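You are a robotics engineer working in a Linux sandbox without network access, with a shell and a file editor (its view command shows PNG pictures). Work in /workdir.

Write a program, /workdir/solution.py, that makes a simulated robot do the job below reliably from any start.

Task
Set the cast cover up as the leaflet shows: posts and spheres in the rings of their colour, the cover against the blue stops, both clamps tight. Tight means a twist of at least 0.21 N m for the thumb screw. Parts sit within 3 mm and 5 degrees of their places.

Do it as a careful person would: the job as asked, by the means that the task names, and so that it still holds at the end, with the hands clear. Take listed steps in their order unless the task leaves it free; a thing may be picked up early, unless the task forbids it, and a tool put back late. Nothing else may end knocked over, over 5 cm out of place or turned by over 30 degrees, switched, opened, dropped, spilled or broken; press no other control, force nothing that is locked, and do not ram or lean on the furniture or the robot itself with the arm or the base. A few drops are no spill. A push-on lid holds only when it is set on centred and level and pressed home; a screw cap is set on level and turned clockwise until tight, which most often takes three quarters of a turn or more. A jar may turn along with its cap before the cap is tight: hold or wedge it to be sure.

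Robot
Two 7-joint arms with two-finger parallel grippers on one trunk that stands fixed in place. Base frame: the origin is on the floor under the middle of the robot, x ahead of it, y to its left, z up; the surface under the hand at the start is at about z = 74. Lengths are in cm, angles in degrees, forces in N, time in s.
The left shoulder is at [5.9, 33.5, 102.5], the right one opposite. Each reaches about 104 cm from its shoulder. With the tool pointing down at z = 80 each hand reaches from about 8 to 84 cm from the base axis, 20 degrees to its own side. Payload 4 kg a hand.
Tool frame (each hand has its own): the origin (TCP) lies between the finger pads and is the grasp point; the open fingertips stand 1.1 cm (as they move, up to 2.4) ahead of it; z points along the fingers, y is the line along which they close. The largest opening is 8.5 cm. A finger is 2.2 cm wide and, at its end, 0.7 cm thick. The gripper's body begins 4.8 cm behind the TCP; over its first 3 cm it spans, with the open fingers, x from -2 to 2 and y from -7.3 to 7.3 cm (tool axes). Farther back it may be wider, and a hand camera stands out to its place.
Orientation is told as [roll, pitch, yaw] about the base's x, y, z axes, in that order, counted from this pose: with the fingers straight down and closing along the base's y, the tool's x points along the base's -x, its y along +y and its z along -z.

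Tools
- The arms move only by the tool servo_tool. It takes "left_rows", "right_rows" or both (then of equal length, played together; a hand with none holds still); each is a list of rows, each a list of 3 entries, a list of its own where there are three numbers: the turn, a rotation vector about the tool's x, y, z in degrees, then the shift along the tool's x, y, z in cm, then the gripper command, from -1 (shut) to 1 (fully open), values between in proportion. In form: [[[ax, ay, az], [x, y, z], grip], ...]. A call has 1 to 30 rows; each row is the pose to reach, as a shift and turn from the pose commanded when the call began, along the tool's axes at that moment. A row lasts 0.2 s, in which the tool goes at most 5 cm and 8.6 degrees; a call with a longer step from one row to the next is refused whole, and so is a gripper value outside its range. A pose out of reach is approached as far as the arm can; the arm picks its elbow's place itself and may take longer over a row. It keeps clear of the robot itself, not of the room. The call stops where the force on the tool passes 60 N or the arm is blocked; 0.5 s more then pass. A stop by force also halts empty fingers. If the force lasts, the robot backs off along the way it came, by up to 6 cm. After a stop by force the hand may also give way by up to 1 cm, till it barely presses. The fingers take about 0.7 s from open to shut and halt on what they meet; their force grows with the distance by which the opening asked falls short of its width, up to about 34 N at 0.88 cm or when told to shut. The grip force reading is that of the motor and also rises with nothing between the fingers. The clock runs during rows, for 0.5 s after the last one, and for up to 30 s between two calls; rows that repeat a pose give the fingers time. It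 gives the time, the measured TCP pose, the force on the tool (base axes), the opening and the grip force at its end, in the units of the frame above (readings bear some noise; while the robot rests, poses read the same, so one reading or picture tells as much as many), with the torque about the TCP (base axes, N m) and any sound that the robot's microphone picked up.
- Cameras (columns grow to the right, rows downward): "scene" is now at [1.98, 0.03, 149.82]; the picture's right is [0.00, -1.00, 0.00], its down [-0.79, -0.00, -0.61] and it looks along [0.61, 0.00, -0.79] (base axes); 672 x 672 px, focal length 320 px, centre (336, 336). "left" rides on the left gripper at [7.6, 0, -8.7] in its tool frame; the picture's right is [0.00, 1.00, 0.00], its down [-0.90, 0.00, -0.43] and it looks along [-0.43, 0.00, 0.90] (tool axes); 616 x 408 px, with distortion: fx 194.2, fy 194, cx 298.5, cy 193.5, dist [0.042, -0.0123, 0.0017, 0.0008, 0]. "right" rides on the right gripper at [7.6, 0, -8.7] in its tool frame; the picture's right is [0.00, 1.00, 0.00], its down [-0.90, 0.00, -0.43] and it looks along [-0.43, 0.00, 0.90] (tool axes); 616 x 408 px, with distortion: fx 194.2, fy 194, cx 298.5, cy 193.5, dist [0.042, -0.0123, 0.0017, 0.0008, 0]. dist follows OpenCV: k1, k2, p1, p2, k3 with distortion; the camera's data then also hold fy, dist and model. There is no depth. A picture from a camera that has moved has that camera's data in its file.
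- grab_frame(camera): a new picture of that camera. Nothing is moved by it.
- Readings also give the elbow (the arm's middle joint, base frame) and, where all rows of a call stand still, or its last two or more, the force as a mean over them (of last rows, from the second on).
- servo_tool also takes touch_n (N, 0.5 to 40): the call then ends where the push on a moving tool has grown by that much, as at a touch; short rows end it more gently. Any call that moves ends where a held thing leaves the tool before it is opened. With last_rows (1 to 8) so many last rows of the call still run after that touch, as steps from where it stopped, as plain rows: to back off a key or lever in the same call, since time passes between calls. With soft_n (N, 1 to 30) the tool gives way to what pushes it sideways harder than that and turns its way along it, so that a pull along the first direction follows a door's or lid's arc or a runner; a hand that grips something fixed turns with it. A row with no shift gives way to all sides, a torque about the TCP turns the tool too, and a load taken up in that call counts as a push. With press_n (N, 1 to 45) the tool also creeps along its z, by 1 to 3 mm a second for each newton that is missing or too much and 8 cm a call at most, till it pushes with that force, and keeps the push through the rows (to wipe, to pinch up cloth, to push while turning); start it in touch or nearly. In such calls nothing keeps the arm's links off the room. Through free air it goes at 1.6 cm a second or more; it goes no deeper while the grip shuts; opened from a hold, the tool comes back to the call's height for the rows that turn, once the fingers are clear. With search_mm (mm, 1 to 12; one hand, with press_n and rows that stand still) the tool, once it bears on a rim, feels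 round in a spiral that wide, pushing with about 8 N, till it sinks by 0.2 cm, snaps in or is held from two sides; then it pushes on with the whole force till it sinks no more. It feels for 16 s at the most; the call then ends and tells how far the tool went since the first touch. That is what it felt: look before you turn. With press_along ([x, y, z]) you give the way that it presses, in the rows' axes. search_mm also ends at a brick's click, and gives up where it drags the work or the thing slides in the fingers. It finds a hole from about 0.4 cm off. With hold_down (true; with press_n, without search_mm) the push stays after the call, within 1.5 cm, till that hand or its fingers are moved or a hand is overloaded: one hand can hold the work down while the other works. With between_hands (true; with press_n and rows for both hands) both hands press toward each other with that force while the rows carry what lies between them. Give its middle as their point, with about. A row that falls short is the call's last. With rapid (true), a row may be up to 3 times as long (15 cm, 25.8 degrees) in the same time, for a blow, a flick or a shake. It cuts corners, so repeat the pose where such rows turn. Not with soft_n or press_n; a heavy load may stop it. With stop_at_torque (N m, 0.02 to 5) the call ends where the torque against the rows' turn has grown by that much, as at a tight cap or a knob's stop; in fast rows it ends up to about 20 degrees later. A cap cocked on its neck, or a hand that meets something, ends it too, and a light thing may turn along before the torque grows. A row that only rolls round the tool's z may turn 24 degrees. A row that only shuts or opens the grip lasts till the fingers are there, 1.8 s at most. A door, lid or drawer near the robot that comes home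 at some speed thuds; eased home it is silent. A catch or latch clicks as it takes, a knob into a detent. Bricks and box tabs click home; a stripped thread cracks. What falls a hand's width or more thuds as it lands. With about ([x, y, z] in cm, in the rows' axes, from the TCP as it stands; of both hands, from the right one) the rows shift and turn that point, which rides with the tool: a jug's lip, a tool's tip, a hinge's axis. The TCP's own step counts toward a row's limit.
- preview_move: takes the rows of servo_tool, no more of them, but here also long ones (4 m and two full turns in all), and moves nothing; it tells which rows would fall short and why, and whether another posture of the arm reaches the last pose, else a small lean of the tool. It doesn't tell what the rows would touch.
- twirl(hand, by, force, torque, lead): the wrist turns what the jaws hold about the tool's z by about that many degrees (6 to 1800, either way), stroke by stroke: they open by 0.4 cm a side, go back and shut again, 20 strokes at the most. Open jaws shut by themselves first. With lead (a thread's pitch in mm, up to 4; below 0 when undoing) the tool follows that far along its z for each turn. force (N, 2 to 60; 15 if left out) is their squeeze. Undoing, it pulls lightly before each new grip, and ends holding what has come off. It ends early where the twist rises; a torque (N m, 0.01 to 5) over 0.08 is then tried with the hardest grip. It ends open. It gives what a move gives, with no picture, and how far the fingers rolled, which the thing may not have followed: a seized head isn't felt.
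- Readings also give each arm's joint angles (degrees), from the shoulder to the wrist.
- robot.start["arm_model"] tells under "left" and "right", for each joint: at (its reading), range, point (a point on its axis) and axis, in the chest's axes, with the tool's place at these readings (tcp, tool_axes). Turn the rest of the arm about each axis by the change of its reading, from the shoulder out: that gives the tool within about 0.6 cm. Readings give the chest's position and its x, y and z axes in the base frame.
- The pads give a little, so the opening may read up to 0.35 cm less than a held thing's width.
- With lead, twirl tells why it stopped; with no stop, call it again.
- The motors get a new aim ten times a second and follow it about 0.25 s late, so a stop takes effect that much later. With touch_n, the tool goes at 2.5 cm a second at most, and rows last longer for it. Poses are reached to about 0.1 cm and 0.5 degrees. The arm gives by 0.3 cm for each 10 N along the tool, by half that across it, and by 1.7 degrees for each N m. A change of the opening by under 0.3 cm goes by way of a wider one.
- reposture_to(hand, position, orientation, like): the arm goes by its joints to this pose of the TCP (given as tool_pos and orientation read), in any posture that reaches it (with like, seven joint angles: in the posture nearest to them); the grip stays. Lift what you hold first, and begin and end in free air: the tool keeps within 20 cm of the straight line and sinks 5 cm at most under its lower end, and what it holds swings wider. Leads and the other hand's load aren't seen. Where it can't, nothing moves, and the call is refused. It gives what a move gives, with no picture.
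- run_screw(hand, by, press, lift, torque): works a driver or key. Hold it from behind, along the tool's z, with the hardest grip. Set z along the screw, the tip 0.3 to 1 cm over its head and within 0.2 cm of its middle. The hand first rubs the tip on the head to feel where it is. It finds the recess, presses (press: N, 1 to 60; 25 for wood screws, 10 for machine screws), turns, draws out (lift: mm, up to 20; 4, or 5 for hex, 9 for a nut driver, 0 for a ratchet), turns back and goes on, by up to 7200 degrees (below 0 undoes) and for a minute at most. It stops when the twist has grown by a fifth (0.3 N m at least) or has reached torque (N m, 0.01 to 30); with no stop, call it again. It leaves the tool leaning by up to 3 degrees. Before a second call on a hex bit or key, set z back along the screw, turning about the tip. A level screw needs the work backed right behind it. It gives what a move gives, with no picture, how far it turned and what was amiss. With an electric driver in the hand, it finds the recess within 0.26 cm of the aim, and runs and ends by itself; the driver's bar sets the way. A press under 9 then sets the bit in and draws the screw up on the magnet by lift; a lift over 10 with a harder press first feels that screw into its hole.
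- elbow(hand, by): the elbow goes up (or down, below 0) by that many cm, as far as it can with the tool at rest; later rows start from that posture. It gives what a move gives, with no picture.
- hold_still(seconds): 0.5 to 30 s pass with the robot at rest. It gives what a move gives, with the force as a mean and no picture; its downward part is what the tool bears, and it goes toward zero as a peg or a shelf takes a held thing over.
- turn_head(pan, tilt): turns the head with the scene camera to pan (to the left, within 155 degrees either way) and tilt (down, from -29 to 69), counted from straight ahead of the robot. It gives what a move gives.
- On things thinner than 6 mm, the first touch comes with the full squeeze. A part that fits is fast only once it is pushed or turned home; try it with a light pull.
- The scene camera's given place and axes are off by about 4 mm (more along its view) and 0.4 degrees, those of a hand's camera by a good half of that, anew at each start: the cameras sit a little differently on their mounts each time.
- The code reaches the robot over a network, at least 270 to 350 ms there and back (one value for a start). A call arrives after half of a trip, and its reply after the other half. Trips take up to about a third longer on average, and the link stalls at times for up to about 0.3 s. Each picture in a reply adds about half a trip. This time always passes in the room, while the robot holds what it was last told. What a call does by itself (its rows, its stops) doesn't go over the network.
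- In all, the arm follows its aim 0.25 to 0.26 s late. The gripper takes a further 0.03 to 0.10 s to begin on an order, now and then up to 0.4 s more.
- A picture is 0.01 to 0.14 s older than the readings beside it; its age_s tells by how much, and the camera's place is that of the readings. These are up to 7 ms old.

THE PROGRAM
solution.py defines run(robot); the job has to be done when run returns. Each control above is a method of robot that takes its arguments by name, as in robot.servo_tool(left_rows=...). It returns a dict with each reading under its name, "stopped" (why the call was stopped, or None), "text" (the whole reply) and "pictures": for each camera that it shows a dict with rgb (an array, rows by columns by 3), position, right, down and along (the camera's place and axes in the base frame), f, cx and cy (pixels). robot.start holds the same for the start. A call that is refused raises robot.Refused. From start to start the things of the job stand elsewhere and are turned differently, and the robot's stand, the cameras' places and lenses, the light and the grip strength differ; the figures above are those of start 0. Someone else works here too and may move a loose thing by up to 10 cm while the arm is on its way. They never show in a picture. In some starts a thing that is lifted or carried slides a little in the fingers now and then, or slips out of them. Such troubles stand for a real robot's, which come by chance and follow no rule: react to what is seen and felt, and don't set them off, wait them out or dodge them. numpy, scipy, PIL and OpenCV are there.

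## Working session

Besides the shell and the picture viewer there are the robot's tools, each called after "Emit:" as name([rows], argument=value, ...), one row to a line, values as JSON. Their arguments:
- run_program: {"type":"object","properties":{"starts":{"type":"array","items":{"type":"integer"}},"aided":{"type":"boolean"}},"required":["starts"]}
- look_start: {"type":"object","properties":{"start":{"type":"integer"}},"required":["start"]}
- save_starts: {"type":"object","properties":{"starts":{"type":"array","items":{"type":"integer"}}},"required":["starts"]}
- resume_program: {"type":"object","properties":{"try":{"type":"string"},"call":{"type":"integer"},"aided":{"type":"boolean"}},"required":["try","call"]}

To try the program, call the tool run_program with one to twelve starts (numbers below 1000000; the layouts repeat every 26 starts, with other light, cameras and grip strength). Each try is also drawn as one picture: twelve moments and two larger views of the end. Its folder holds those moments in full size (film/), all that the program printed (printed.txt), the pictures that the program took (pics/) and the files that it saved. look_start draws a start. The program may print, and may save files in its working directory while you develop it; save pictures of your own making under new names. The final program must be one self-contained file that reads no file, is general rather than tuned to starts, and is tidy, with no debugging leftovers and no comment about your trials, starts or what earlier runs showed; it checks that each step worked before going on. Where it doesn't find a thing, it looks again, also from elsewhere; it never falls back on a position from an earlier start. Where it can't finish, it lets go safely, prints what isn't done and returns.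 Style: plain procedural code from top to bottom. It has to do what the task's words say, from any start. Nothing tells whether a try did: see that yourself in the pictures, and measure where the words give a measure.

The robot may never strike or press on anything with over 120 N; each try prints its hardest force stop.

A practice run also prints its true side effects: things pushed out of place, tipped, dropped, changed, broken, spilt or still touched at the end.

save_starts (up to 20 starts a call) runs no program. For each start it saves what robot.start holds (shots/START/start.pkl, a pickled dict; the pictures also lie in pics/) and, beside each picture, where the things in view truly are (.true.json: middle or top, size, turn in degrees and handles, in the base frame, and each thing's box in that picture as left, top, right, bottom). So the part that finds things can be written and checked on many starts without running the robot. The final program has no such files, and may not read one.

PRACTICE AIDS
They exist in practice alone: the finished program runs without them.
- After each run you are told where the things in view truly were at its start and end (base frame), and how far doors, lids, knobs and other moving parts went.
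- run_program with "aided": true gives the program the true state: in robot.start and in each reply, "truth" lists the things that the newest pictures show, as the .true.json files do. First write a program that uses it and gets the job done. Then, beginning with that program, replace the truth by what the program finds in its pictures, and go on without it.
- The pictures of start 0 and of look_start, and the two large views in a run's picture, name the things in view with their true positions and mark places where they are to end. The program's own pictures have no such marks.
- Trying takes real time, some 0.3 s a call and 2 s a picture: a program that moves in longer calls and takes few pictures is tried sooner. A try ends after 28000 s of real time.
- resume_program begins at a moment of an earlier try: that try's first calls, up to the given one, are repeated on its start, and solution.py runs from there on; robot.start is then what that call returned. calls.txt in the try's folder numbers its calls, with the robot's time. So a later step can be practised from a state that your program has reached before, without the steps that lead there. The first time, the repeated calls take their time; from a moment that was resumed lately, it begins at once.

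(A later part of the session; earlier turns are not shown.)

View /workdir/runs/012_start3/film.png

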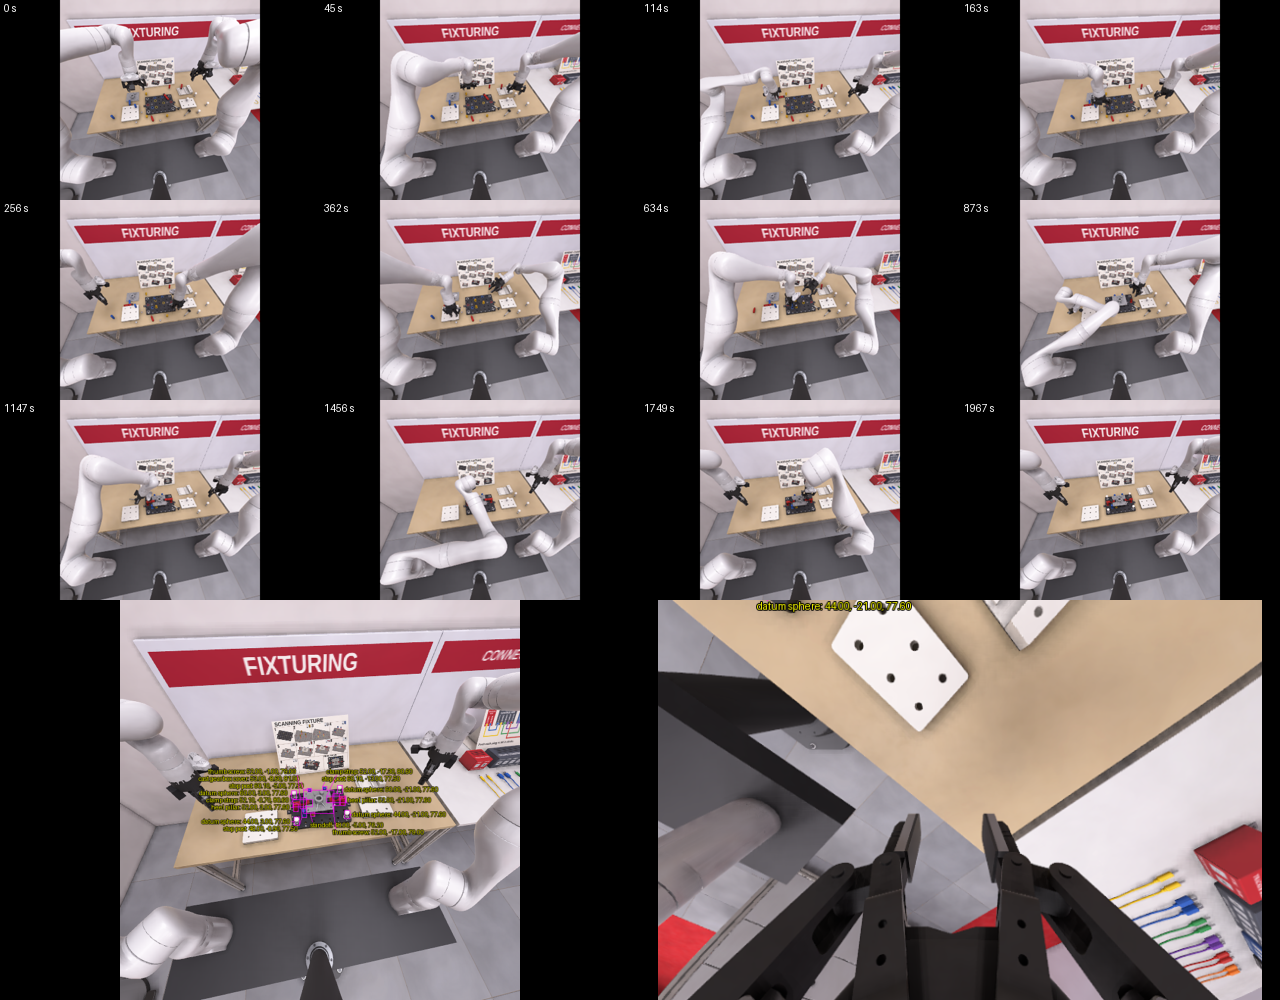

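```bash
cd /workdir; ls -la runs/012_start3 | head -20; du -sh runs/012*; df -h . | tail -1; grep -v '     \. ' runs/012_start3/log.txt | cut -c1-200
```

```text
total 5432
drwxr-xr-x  4 agent agent    4096 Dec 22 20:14 .
drwxr-xr-x 35 agent agent    4096 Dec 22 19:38 ..
-rw-r--r--  1 agent agent   20137 Jan  1  1970 calls.txt
drwxr-xr-x  2 agent agent    4096 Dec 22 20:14 film
-rw-r--r--  1 agent agent 1129578 Jan  1  1970 film.png
-rw-r--r--  1 agent agent  108056 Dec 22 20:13 log.txt
drwxr-xr-x  2 agent agent   20480 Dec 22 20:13 pics
-rw-r--r--  1 agent agent     128 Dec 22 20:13 printed.txt
-rw-r--r--  1 agent agent 4163861 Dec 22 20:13 rec.pkl
-rw-r--r--  1 agent agent   91794 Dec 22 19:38 solution.py
81M	runs/012_start16
87M	runs/012_start3
/dev/vda        252G  2.3G   79G   3% /
 31   48.0   found leaflet [26.46 -2.25 -1.6 ] t0 m0.85 s0.41
 31   48.0   found post rack [-6.38 29.15 -1.6 ] t0 m0.86 s0.58
 31   48.0   found sphere rack [ -4.01 -28.54  -1.6 ] t0 m0.94 s0.64
 31   48.0   found strap rest [ 13.97 -31.2   -1.6 ] t0 m0.88 s0.52
 31   48.0   found cover [14.15 27.83 -1.6 ] t0 m0.91 s0.51
 31   48.0   found strap [ 3.95 -9.3   0.01] t0 m0.81 s0.62
 31   48.0   found pillar [-13.43   9.71  -0.6 ] t90 m0.86 s0.53
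 31   48.0   found strap [ 23.5  -31.28  -1.45] t8 m0.77 s0.57
 31   48.0   found pillar [ 20.62 -14.88  -0.3 ] t0 m0.83 s0.52
 31   48.0   found post [ 3.82 30.44 -0.6 ] t81 m0.94 s0.67
 31   48.0   found post [-1.17 23.95  0.4 ] t0 m0.79 s0.49
 31   48.0   found post [-9.45 44.19 -0.3 ] t0 m0.75 s0.46
 31   48.0   found standoff [14.6  12.94 -0.6 ] t90 m0.90 s0.56
 31   48.0   found standoff [-15.29  -4.61  -0.3 ] t0 m0.85 s0.55
 31   48.0   found standoff [-13.19  13.97  -0.3 ] t0 m0.83 s0.53
 31   48.0   found sphere [  4.37 -39.84  -0.3 ] t0 m0.78 s0.51
 31   48.0   found sphere [ -9.34 -46.53  -0.3 ] t0 m0.69 s0.49
 31   48.0   found sphere [-16.24 -34.46  -0.3 ] t0 m0.50 s0.42
 31   48.0   found sphere [ -1.41 -28.54   0.4 ] t0 m0.30 s0.35
 31   48.0   found screw [-13.78 -25.92  -0.26] t82 m0.60 s0.44
 31   48.0   found screw [ -8.03 -16.69  -0.26] t82 m0.49 s0.26
 31   48.0   found button [-16.9   23.75  -0.75] t0 m0.76 s0.38
 31   48.0   found button [-7.58 18.52 -0.75] t0 m0.67 s0.36
 31   48.0   found button [-18.45   2.31  -0.75] t0 m0.45 s0.27
 31   48.0 FIND 117s missing {}
 31   48.0 PLAN strap [ 3.95 -9.3   0.01] t0 left to [ 6.98 45.99 -1.59] cost 4.3 lean -20 -20 gap 0.90 0.4s
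 35   85.8   revise strap [ 4.02 -9.22  0.01] t0 moved [0.07 0.08 0.  ]  ERR [ 0.09  0.1  -0.  ] true tilt 0 0.3s
 40   95.7   pick ok lean -20 gap 0.90
 45  105.8   GO FAILED left [ 6.98 45.8  11.4 ] [38.6 24.4] [ 56.  61. -85.]
 45  105.8   PUT ASIDE
 50  111.6   GO FAILED left [ 6.09 43.74 13.63] [28.5  1.6] [  48.   43. -129.]
 55  117.2   GO FAILED left [-1.55 56.44 13.59] [32.6  1.6] [  43.   38. -111.]
 60  122.6   GO FAILED left [ 8.1  69.37 13.58] [43.8  0.9] [ 56.  51. -91.]
 65  128.0   GO FAILED left [-10.33  72.31  13.57] [42.9  1.9] [ 44.  41. -81.]
 70  133.4   GO FAILED left [-1.45 80.86 13.55] [48.2  0.6] [ 56.  52. -76.]
 75  138.8   GO FAILED left [12.36 68.79 13.54] [37.   0.7] [ 60.  54. -96.]
 78  144.0 SEARCH
109  187.3   found strap [ 3.11 34.82 -0.99] t9 m0.70 s0.40
109  187.3 FIND 12s missing {}
109  187.3 PLAN standoff [-13.19  13.97  -0.3 ] t0 left to [-4.  4.  0.] cost 0.2 lean 0 0 gap 0.90 0.7s
113  217.2   revise standoff [-13.12  14.12  -0.3 ] t0 moved [0.07 0.15 0.  ]  ERR [ 0.1   0.13 -0.01] true tilt 0 0.1s
113  217.2   revise pillar [-13.43   9.71  -0.6 ] t90 kept  ERR [-0.01 -0.01 -0.02] true tilt 90 0.1s
120  230.1   pick ok lean 0 gap 0.90
124  236.4   grip 2 tip moved [-0.2  -0.11  0.1 ] turned [ 1.9 -1.6  0. ] prior ERR [0.14 0.07 0.04] true tilt 0 fit ERR [-0.01  0.02  0.15] true tilt 0
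126  242.2   push_in ok off [-0.05  0.08  0.15]
130  244.7   revise standoff [-4.  4.  0.] t0 kept placed ERR [ 0.02  0.01 -0.01] true tilt 0 0.2s
130  244.7 PLAN standoff [-15.29  -4.61  -0.3 ] t0 right to [-0. -4.  0.] cost 0.3 lean 0 0 gap 0.90 2.0s
135  257.9   revise standoff [-15.31  -4.63  -0.3 ] t0 moved [-0.03 -0.02 -0.  ]  ERR [ 0.01 -0.02 -0.01] true tilt 0 0.2s
140  268.4   pick ok lean 0 gap 0.90
144  273.7   grip 2 tip moved [ 0.   -0.02 -0.03] turned [-0.1  0.9  0. ] prior ERR [-0.06 -0.    0.02] true tilt 0 fit ERR [-0.09 -0.03 -0.01] true tilt 0
147  280.8   push_in ok off [-0.1  -0.01  0.01]
151  283.5   revise standoff [-0. -4.  0.] t0 kept placed ERR [ 0.02  0.01 -0.01] true tilt 0 0.2s
151  283.5 PLAN standoff [14.6  12.94 -0.6 ] t90 left to [10.55 43.05 -0.6 ] cost 4.4 lean 10 10 gap 0.90 2.1s
155  293.3   revise standoff [14.55 12.93 -0.6 ] t90 moved [-0.05 -0.03  0.  ]  ERR [-0.03  0.02 -0.02] true tilt 90 0.1s
160  303.1   pick ok lean 10 gap 0.90
162  307.5   grip 1 tip moved [ 0.15  0.21 -0.28] turned [-0.5  0.5  0.6] prior ERR [ 0.04 -0.02 -0.11] true tilt 93 fit ERR [ 0.18  0.2  -0.41] true tilt 93
164  311.9   lay_down ok off [ 0.    0.06 -0.14]
167  315.1   revise standoff [10.49 42.98 -0.6 ] t90 moved [-0.06 -0.06 -0.  ]  ERR [-0.02  0.07 -0.01] true tilt 90 0.1s
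167  315.1 PLAN standoff [10.49 42.98 -0.6 ] t90 left to [4. 4. 0.] cost 3.4 lean -30 60 gap 0.90 0.5s
171  321.6   revise standoff [10.5  42.98 -0.6 ] t90 moved [-0.    0.01 -0.  ]  ERR [-0.02  0.07 -0.01] true tilt 90 0.1s
177  333.6   pick ok lean -30 gap 0.90
182  343.7   grip 2 tip moved [-0.    0.14  0.19] turned [-0.1  0.2  0. ] prior ERR [ 0.04 -0.07 -0.13] true tilt 1 fit ERR [0.03 0.07 0.05] true tilt 1
185  350.7   push_in ok off [-0.04  0.07  0.12]
189  353.7   revise standoff [4. 4. 0.] t0 kept placed ERR [ 0.02  0.01 -0.01] true tilt 0 0.1s
189  353.7 PLAN button [-16.9   23.75  -0.75] t0 left to [-4.   4.   2.5] cost 1.3 lean -10 -10 gap 0.90 0.7s
193  361.7   revise button [-16.86  23.72  -0.75] t0 moved [ 0.04 -0.03 -0.  ]  ERR [0.06 0.04 0.04] true tilt 0 0.2s
198  371.5   pick ok lean -10 gap 0.90
202  375.9   grip 2 tip moved [ 0.04  0.01 -0.11] turned [  3.3 -12.7  -0. ] prior ERR [ 0.1   0.06 -0.  ] true tilt 1 fit ERR [-0.09  0.   -0.14] true tilt 1
205  382.5   push_in ok off [ 0.07 -0.06  0.22]
209  385.2   revise button [-4.   4.   2.5] t0 kept placed ERR [0.02 0.01 0.09] true tilt 0 0.3s
209  385.2 PLAN button [-7.58 18.52 -0.75] t0 left to [4.  4.  2.5] cost 1.0 lean 0 0 gap 0.90 0.5s
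213  393.3   revise button [-7.6  18.55 -0.75] t0 moved [-0.01  0.03  0.  ]  ERR [0.02 0.06 0.04] true tilt 0 0.2s
219  404.5   pick ok lean 0 gap 0.90
223  408.5   grip 2 tip moved [ 0.01  0.05 -0.1 ] turned [-0.7  0.7  0. ] prior ERR [ 0.01  0.04 -0.01] true tilt 2 fit ERR [ 0.04  0.1  -0.11] true tilt 2
226  414.9   push_in ok off [ 0.03  0.06 -0.13]
230  417.5   revise button [4.  4.  2.5] t0 kept placed ERR [0.02 0.01 0.09] true tilt 0 0.3s
230  417.5 PLAN button [-18.45   2.31  -0.75] t0 left to [-0.  -4.   2.5] cost 1.3 lean 10 10 gap 0.90 0.7s
234  423.4   revise button [-18.31   2.62  -0.35] t180 moved [ 0.14  0.31 -0.54]  ERR [0.11 0.33 0.04] true tilt 0 0.3s
234  423.4 PLAN pillar [-13.43   9.71  -0.6 ] t90 left to [ 0.93 44.49 -0.6 ] cost 0.5 lean 0 0 gap 0.90 24.3s
238  455.6   revise pillar [-13.51   9.61  -0.51] t97 moved [-0.08 -0.04 -0.17]  ERR [-0.09 -0.05 -0.16] true tilt 90 0.1s
243  465.3   pick ok lean -3 gap 0.90
245  468.8   grip 1 tip moved [-0.21  0.01  0.1 ] turned [0. 8. 0.] prior ERR [-0.05 -0.04 -0.08] true tilt 82 fit ERR [-0.29 -0.03 -0.32] true tilt 82
247  473.8   lay_down ok off [ 0.04  0.02 -0.19]
250  476.4   revise pillar [ 1.08 45.13 -0.61] t90 moved [ 0.14  0.65 -0.01]  ERR [-0.06  0.05 -0.02] true tilt 90 0.1s
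250  476.4 PLAN button [-18.31   2.62  -0.35] t180 right to [17.98 11.29 -0.8 ] cost 10.5 lean -30 60 gap 0.90 16.8s
254  502.2   revise button [-18.31   2.62  -0.35] t180 GONE  ERR [0.11 0.33 0.04] true tilt 0 0.3s
254  502.2 FIND 1s missing {'button': 1}
254  502.2 SEARCH
285  551.6   found button [-18.44   2.29  -0.75] t0 m0.52 s0.27
285  551.6 FIND 7s missing {}
285  551.6 PLAN button [-18.44   2.29  -0.75] t0 left to [-0.  -4.   2.5] cost 1.3 lean 10 10 gap 0.90 0.6s
289  572.8   revise button [-18.44   2.29  -0.75] t0 kept  ERR [-0.02  0.01  0.04] true tilt 0 0.3s
296  586.0   pick ok lean 10 gap 0.90
300  593.4   grip 2 tip moved [0. 0. 0.] turned [-0.  0.  0.] prior ERR [-0.02  0.06 -0.01] true tilt 1 fit ERR [-0.02  0.06 -0.01] true tilt 1
303  599.8   push_in ok off [ 0.04 -0.02 -0.03]
307  603.2   revise button [-0.  -4.   2.5] t0 kept placed ERR [0.02 0.01 0.09] true tilt 0 0.3s
307  603.2 PLAN post [-9.45 44.19 -0.3 ] t0 left to [-4.  8.  0.] cost 0.1 lean 0 0 gap 0.90 0.8s
311  610.7   revise post [-9.51 44.35 -0.46] t2 moved [-0.07  0.1  -0.16]  ERR [-0.    0.09 -0.15] true tilt 0 0.1s
318  624.1   pick ok lean -2 gap 0.90
322  629.5   grip 2 tip moved [-0.1  -0.03  0.28] turned [ 0.5 -0.1  0.1] prior ERR [ 0.01  0.05 -0.19] true tilt 2 fit ERR [-0.1  -0.01  0.09] true tilt 2
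326  637.8   push_in ok off [0.02 0.07 0.16]
330  640.5   revise post [-4.  8.  0.] t0 kept placed ERR [0.02 0.01 0.01] true tilt 0 0.1s
330  640.5 PLAN post [ 3.82 30.44 -0.6 ] t81 left to [8. 4. 0.] cost 2.6 lean -21 60 gap 0.90 0.5s
334  648.9   revise post [ 3.69 30.31 -0.67] t81 moved [-0.14 -0.08 -0.08]  ERR [-0.1  -0.02 -0.11] true tilt 80 0.1s
334  648.9   revise cover [14.1  27.72 -1.6 ] t0 moved [-0.05 -0.11  0.  ]  ERR [ 0.02 -0.07  0.04] true tilt 0 0.5s
334  648.9   revise strap [ 3.54 34.74 -0.87] t57 moved [-0.08 -0.05 -0.1 ]  ERR [-0.1  -0.08 -0.2 ] true tilt 36 0.5s
340  660.5   pick ok lean -21 gap 0.90
345  667.8   grip 2 tip moved [0.   0.08 0.22] turned [-2.6  0.3  0. ] prior ERR [-0.01 -0.05 -0.16] true tilt 1 fit ERR [0.   0.17 0.05] true tilt 1
349  676.0   push_in ok off [-0.01  0.06  0.37]
353  678.5   revise post [8. 4. 0.] t0 kept placed ERR [0.02 0.01 0.01] true tilt 0 0.2s
353  678.5 PLAN post [-1.17 23.95  0.4 ] t0 left to [ 8. -4.  0.] cost 0.2 lean 20 20 gap 0.90 0.6s
357  684.5   revise post [-1.17 23.98  0.4 ] t0 moved [-0.    0.03  0.  ]  ERR [ 0.05 -0.01  0.01] true tilt 0 0.1s
357  684.5   revise strap [ 3.54 34.74 -0.87] t57 GONE  ERR [-1.7   0.42  1.  ] true tilt 0 0.1s
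357  684.5   found strap [ 5.42 34.31 -1.59] t0 m0.69 s0.52
357  684.5 FIND 4s missing {}
364  700.7   pick ok lean 20 gap 0.90
369  709.1   grip 2 tip moved [-0.18  0.18 -0.48] turned [-0.3 -0.5 -0.1] prior ERR [-0.04  0.08 -0.03] true tilt 20 fit ERR [-0.25  0.28 -0.5 ] true tilt 20
374  720.4   push_in ok off [-0.11  0.04  0.56]
378  722.9   revise post [ 8. -4.  0.] t0 kept placed ERR [0.02 0.01 0.01] true tilt 0 0.2s
378  722.9 PLAN cover [14.1  27.72 -1.6 ] t0 left to [0.8  0.2  3.75] cost 0.2 lean 10 10 gap 0.90 0.2s
382  728.8   revise cover [14.14 27.83 -1.6 ] t0 moved [0.03 0.12 0.  ]  ERR [0.05 0.05 0.04] true tilt 0 0.2s
382  728.8   revise strap [ 5.42 34.31 -1.59] t0 kept  ERR [-0.03 -0.01 -0.  ] true tilt 0 0.1s
390  742.8   pick ok lean 10 gap 0.90
394  747.0   grip 2 tip moved [-0.01 -0.02  0.14] turned [ 0.   0.  -0.3] prior ERR [ 0.05  0.07 -0.  ] true tilt 0 fit ERR [0.04 0.06 0.14] true tilt 0
398  755.0   slide_to_stops ok off [ 0.04 -0.05  0.09]
402  757.5   revise cover [0.85 0.16 3.75] t0 moved [ 0.04 -0.04  0.  ] placed ERR [0.07 0.07 0.09] true tilt 0 0.4s
402  757.5 PLAN pillar [ 20.62 -14.88  -0.3 ] t0 right to [ -0. -12.   0.] cost 0.1 lean 10 10 gap 0.90 1.3s
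406  767.0   revise pillar [ 20.62 -14.93  -0.3 ] t0 moved [ 0.01 -0.04 -0.  ]   0.2s
412  779.4   pick ok lean 10 gap 0.90
417  789.4   grip 2 tip moved [-0.03  0.19  0.09] turned [-2.9 -0.5  0. ] prior  fit 
421  797.7   push_in ok off [-0.01 -0.05  0.14]
425  800.4   revise pillar [ -0. -12.   0.] t0 kept placed  0.2s
425  800.4 PLAN pillar [ 1.08 45.13 -0.61] t90 left to [ 0.29 46.29 -0.6 ] cost 4.3 lean 0 0 gap 0.90 4.4s
429  810.8   revise pillar [ 1.04 45.13 -0.65] t96 moved [-0.02  0.04 -0.26]  ERR [-0.08  0.09 -0.26] true tilt 90 0.1s
436  823.4   pick ok lean -4 gap 0.90
438  825.6   grip 1 tip moved [-0.2  -0.19  0.08] turned [-5.5  5.4 -0.5] prior ERR [-0.05 -0.1  -0.23] true tilt 85 fit ERR [-0.25 -0.32 -0.47] true tilt 85
440  829.9   lay_down ok off [ 0.01  0.04 -0.05]
443  832.4   revise pillar [ 0.29 46.29 -0.6 ] t90 kept  ERR [-0.37 -0.37 -0.01] true tilt 90 0.1s
443  832.4 PLAN pillar [ 0.29 46.29 -0.6 ] t90 left to [ 0. 12.  0.] cost 3.8 lean -30 60 gap 0.90 0.4s
450  845.9   revise pillar [ 0.66 46.92 -0.87] t87 moved [ 0.4   0.6  -0.14]  ERR [ 0.03  0.23 -0.17] true tilt 90 0.3s
457  859.2   pick ok lean -27 gap 0.90
462  865.7   GO FAILED left [ 0.91 13.57 14.16] [29.1 77.1] [ 61.  78. 122.]
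462  865.7   PUT ASIDE
467  875.7 SEARCH
498  923.6   found pillar [-0.46 46.57 -0.6 ] t90 m0.87 s0.52
498  923.6 FIND 4s missing {}
498  923.6 PLAN pillar [-0.46 46.57 -0.6 ] t90 left to [ 0. 12.  0.] cost 4.4 lean -40 50 gap 0.90 0.4s
502  938.3   revise pillar [-0.46 46.86 -0.85] t87 moved [-0.01  0.29 -0.15]  ERR [-0.    0.37 -0.17] true tilt 90 0.2s
508  950.7   pick ok lean -37 gap 0.90
512  958.2   grip 2 tip moved [-0.01  0.12  0.42] turned [3.1 0.1 0. ] prior ERR [ 0.   -0.16 -0.31] true tilt 3 fit ERR [-0.02  0.1   0.12] true tilt 3
515  965.3   push_in ok off [0.   0.07 0.12]
519  968.0   revise pillar [ 0. 12.  0.] t0 kept placed ERR [ 0.02  0.01 -0.06] true tilt 0 0.2s
519  968.0 PLAN strap [ 5.42 34.31 -1.59] t0 left to [ 0.  12.   4.4] cost 1.2 lean 0 0 gap 0.50 0.1s
523  974.5   revise strap [ 5.39 34.33 -1.59] t0 moved [-0.04  0.01 -0.  ]  ERR [-0.07  0.01 -0.  ] true tilt 0 0.2s
530  987.2   pick ok lean 0 gap 0.50
534  990.7   grip 2 tip moved [-0.    0.09 -0.11] turned [-0.8 -0.4 -0. ] prior ERR [-0.04  0.02 -0.06] true tilt 0 fit ERR [-0.05  0.11 -0.12] true tilt 0
536  995.9   push_in ok off [ 0.05 -0.01 -0.07]
540  999.6   revise strap [ 0.02 11.88  4.4 ] t0 moved [ 0.03 -0.12  0.  ] placed ERR [-0.04  0.09 -0.01] true tilt 0 0.3s
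540  999.6 PLAN strap [ 23.5  -31.28  -1.45] t8 right to [ -0.  -12.    4.4] cost 2.1 lean -12 -20 gap 0.90 0.1s
544 1007.2   revise strap [ 23.5  -31.3   -1.48] t8 moved [ 0.02  0.01 -0.01]   0.3s
550 1018.9   pick ok lean -12 gap 0.90
555 1029.7   grip 2 tip moved [-0.01  0.07  0.04] turned [ 0.5  0.9 -0.5] prior  fit 
558 1036.2   push_in ok off [0.05 0.06 0.  ]
562 1039.4   revise strap [  0.07 -11.91   4.4 ] t0 moved [0.08 0.09 0.  ] placed  0.3s
562 1039.4 PLAN screw [-13.78 -25.92  -0.26] t82 right to [-0.  -8.   5.6] cost 3.4 lean 22 -60 gap 0.40 1.6s
566 1046.8   revise screw [-13.78 -25.87  -0.25] t82 moved [0.01 0.05 0.01]   0.1s
572 1057.6   pick ok lean 22 gap 0.40
577 1066.2   GO FAILED right [-0.   -9.51 16.78] [16.8 43. ] [48. 57. 52.]
577 1066.2   PUT ASIDE
582 1073.6   GO FAILED right [10.37 22.22 15.81] [10.6  0.6] [ 69.  70. 147.]
585 1078.0 SEARCH
616 1130.3   found screw [ 9.29 25.49 -0.27] t82 m0.67 s0.45
616 1130.3 FIND 7s missing {}
616 1130.3 PLAN screw [ 9.29 25.49 -0.27] t82 left to [0.  8.  5.6] cost 1.4 lean -32 50 gap 0.90 1.1s
620 1149.0   revise screw [ 9.23 25.62 -0.26] t82 moved [-0.06  0.13  0.01]   0.2s
625 1158.8   pick ok lean -32 gap 0.90
629 1166.0   grip 2 tip moved [ 0.02 -0.04 -0.14] turned [-0.7 -0.3  0. ] prior  fit 
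631 1171.1   FEEL
632 1179.9   push_in ok off [-0.1   0.24 -4.73]
634 1182.8   push_screw_in ok off [-0.05  0.11  0.37]
638 1186.2   revise screw [-0.03  8.05  6.1 ] t1 moved [-0.02  0.01  0.11] placed  0.2s
638 1186.2 TIGHTEN screw [-0.03  8.05  6.1 ] t1
648 1384.8 PLAN screw [ -8.03 -16.69  -0.26] t82 left to [-0.  -8.   5.6] cost 3.5 lean -26 60 gap 0.50 0.5s
652 1391.0   revise screw [ -8.11 -16.49   0.06] t97 moved [-0.17  0.28  0.71]   0.2s
652 1391.0 PLAN screw [ -8.11 -16.49   0.06] t97 left to [ 7.04 21.99 -0.25] cost 3.1 lean -15 -19 gap 0.50 1.3s
657 1401.8   revise screw [ -7.99 -16.68  -0.25] t82 moved [ 0.23 -0.29 -0.71]   0.2s
662 1412.4   pick ok lean -17 gap 0.90
665 1419.5   grip 1 tip moved [0.14 0.11 1.15] turned [ 0.  -9.8  0.6] prior  fit 
667 1423.8   lay_down ok off [ 0.12 -0.15 -0.18]
670 1426.5   revise screw [ 6.91 21.85 -0.86] t89 moved [-0.11 -0.12 -0.25]   0.1s
670 1426.5 PLAN screw [ 6.91 21.85 -0.86] t89 left to [-0.  -8.   5.6] cost 3.2 lean 29 -60 gap 0.90 0.3s
674 1432.0   revise screw [ 7.24 21.85 -0.26] t82 moved [ 0.32 -0.    0.43]   0.2s
681 1444.3   pick ok lean 22 gap 0.90
687 1455.8   GO FAILED left [-1.26 -8.   17.25] [18.2 27. ] [54. 76. 53.]
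687 1455.8   PUT ASIDE
692 1466.1 SEARCH
723 1515.0   found screw [10.09 19.32 -0.25] t82 m0.61 s0.32
723 1515.0 FIND 6s missing {}
723 1515.0 PLAN screw [10.09 19.32 -0.25] t82 left to [ 7.04 21.99 -0.25] cost 1.8 lean -18 -19 gap 0.90 1.0s
727 1533.1   revise screw [ 9.97 19.39 -0.26] t82 moved [-0.12  0.08 -0.01]   0.2s
732 1543.0   pick ok lean -18 gap 0.90
735 1549.2   grip 1 tip moved [-0.58  0.09 -0.44] turned [ 0.1 -0.2  0.7] prior  fit 
737 1553.6   lay_down ok off [ 0.01 -0.11 -0.18]
740 1556.9   revise screw [ 7.2  22.53 -0.92] t87 moved [ 0.17  0.46 -0.35]   0.1s
740 1556.9 PLAN screw [ 7.2  22.53 -0.92] t87 left to [-0.  -8.   5.6] cost 3.3 lean 27 -60 gap 0.90 0.3s
744 1563.1   revise screw [ 7.62 22.48 -0.25] t82 moved [ 0.41 -0.03  0.53]   0.2s
752 1576.7   pick ok lean 22 gap 0.90
758 1592.0   grip 2 tip moved [ 0.17  0.09 -0.08] turned [-0.7 -1.5  0.1] prior  fit 
761 1598.8   push_in ok off [ 0.06  0.06 -0.31]
763 1602.9   push_screw_in ok off [-0.02  0.11  0.68]
767 1605.4   revise screw [-0.04 -7.76  6.41] t0 moved [-0.03  0.24  0.13] placed  0.2s
767 1605.4 TIGHTEN screw [-0.04 -7.76  6.41] t0
778 1805.8 PLAN sphere [ -1.41 -28.54   0.4 ] t0 right to [ -8. -12.   0.] cost 0.0 lean 0 0 gap 0.90 0.3s
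782 1811.6   revise sphere [ -1.3  -28.55   0.38] t2 moved [ 0.04  0.   -0.02]  ERR [ 0.05 -0.04 -0.02] true tilt 0 0.2s
788 1823.2   pick ok lean 2 gap 0.90
792 1829.3   grip 2 tip moved [-0.21 -0.11  0.16] turned [-1.   2.8  0. ] prior ERR [ 0.01  0.   -0.12] true tilt 2 fit ERR [-0.03 -0.05  0.04] true tilt 2
796 1837.7   push_in ok off [-0.   -0.    0.12]
800 1840.2   revise sphere [ -8. -12.   0.] t0 kept placed ERR [ 0.02  0.01 -0.01] true tilt 0 0.2s
800 1840.2 PLAN sphere [ -9.34 -46.53  -0.3 ] t0 right to [  8. -12.   0.] cost 0.0 lean 0 0 gap 0.90 0.4s
804 1848.6   revise sphere [ -9.28 -46.52  -0.3 ] t0 moved [0.06 0.01 0.  ]  ERR [ 0.04 -0.11 -0.01] true tilt 0 0.1s
809 1858.5   pick ok lean 0 gap 0.90
814 1867.7   grip 2 tip moved [ 0.01 -0.01  0.01] turned [ 0.1 -0.1 -0. ] prior ERR [-0.08  0.03 -0.05] true tilt 0 fit ERR [-0.07  0.02 -0.03] true tilt 0
816 1873.4   push_in ok off [ 0.01 -0.01 -0.01]
820 1877.1   revise sphere [  8. -12.   0.] t0 kept placed ERR [ 0.02  0.   -0.01] true tilt 0 0.1s
820 1877.1 PLAN sphere [  4.37 -39.84  -0.3 ] t0 right to [ 8. 12.  0.] cost 0.1 lean 10 10 gap 0.90 0.3s
824 1883.0   revise sphere [  4.33 -39.81  -0.3 ] t0 moved [-0.04  0.04  0.  ]  ERR [-0.05 -0.01 -0.01] true tilt 0 0.1s
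830 1894.1   pick ok lean 10 gap 0.90
836 1906.7   grip 2 tip moved [-0.01 -0.01  0.  ] turned [-0.2  0.3 -0. ] prior ERR [ 0.01 -0.04 -0.05] true tilt 1 fit ERR [ 0.01 -0.04 -0.04] true tilt 1
839 1914.1   push_in ok off [ 0.03 -0.02  0.02]
843 1917.9   revise sphere [ 8. 12.  0.] t0 kept placed ERR [ 0.03  0.   -0.01] true tilt 0 0.2s
843 1917.9 PLAN sphere [-16.24 -34.46  -0.3 ] t0 right to [-8. 12.  0.] cost 0.1 lean -10 -10 gap 0.90 0.3s
847 1925.2   revise sphere [-16.3  -34.47  -0.3 ] t0 moved [-0.06 -0.01  0.  ]  ERR [-0.08 -0.07 -0.01] true tilt 0 0.1s
853 1936.2   pick ok lean -10 gap 0.90
858 1946.5   grip 2 tip moved [0.   0.08 0.09] turned [ 1.  -0.3 -0. ] prior ERR [-0.02 -0.07 -0.07] true tilt 2 fit ERR [-0.03 -0.04  0.03] true tilt 2
861 1953.5   push_in ok off [-0.06 -0.03  0.08]
865 1956.0   revise sphere [-8. 12.  0.] t0 kept placed ERR [ 0.03  0.01 -0.01] true tilt 0 0.2s
868 1967.3 END real 2125 s None
```

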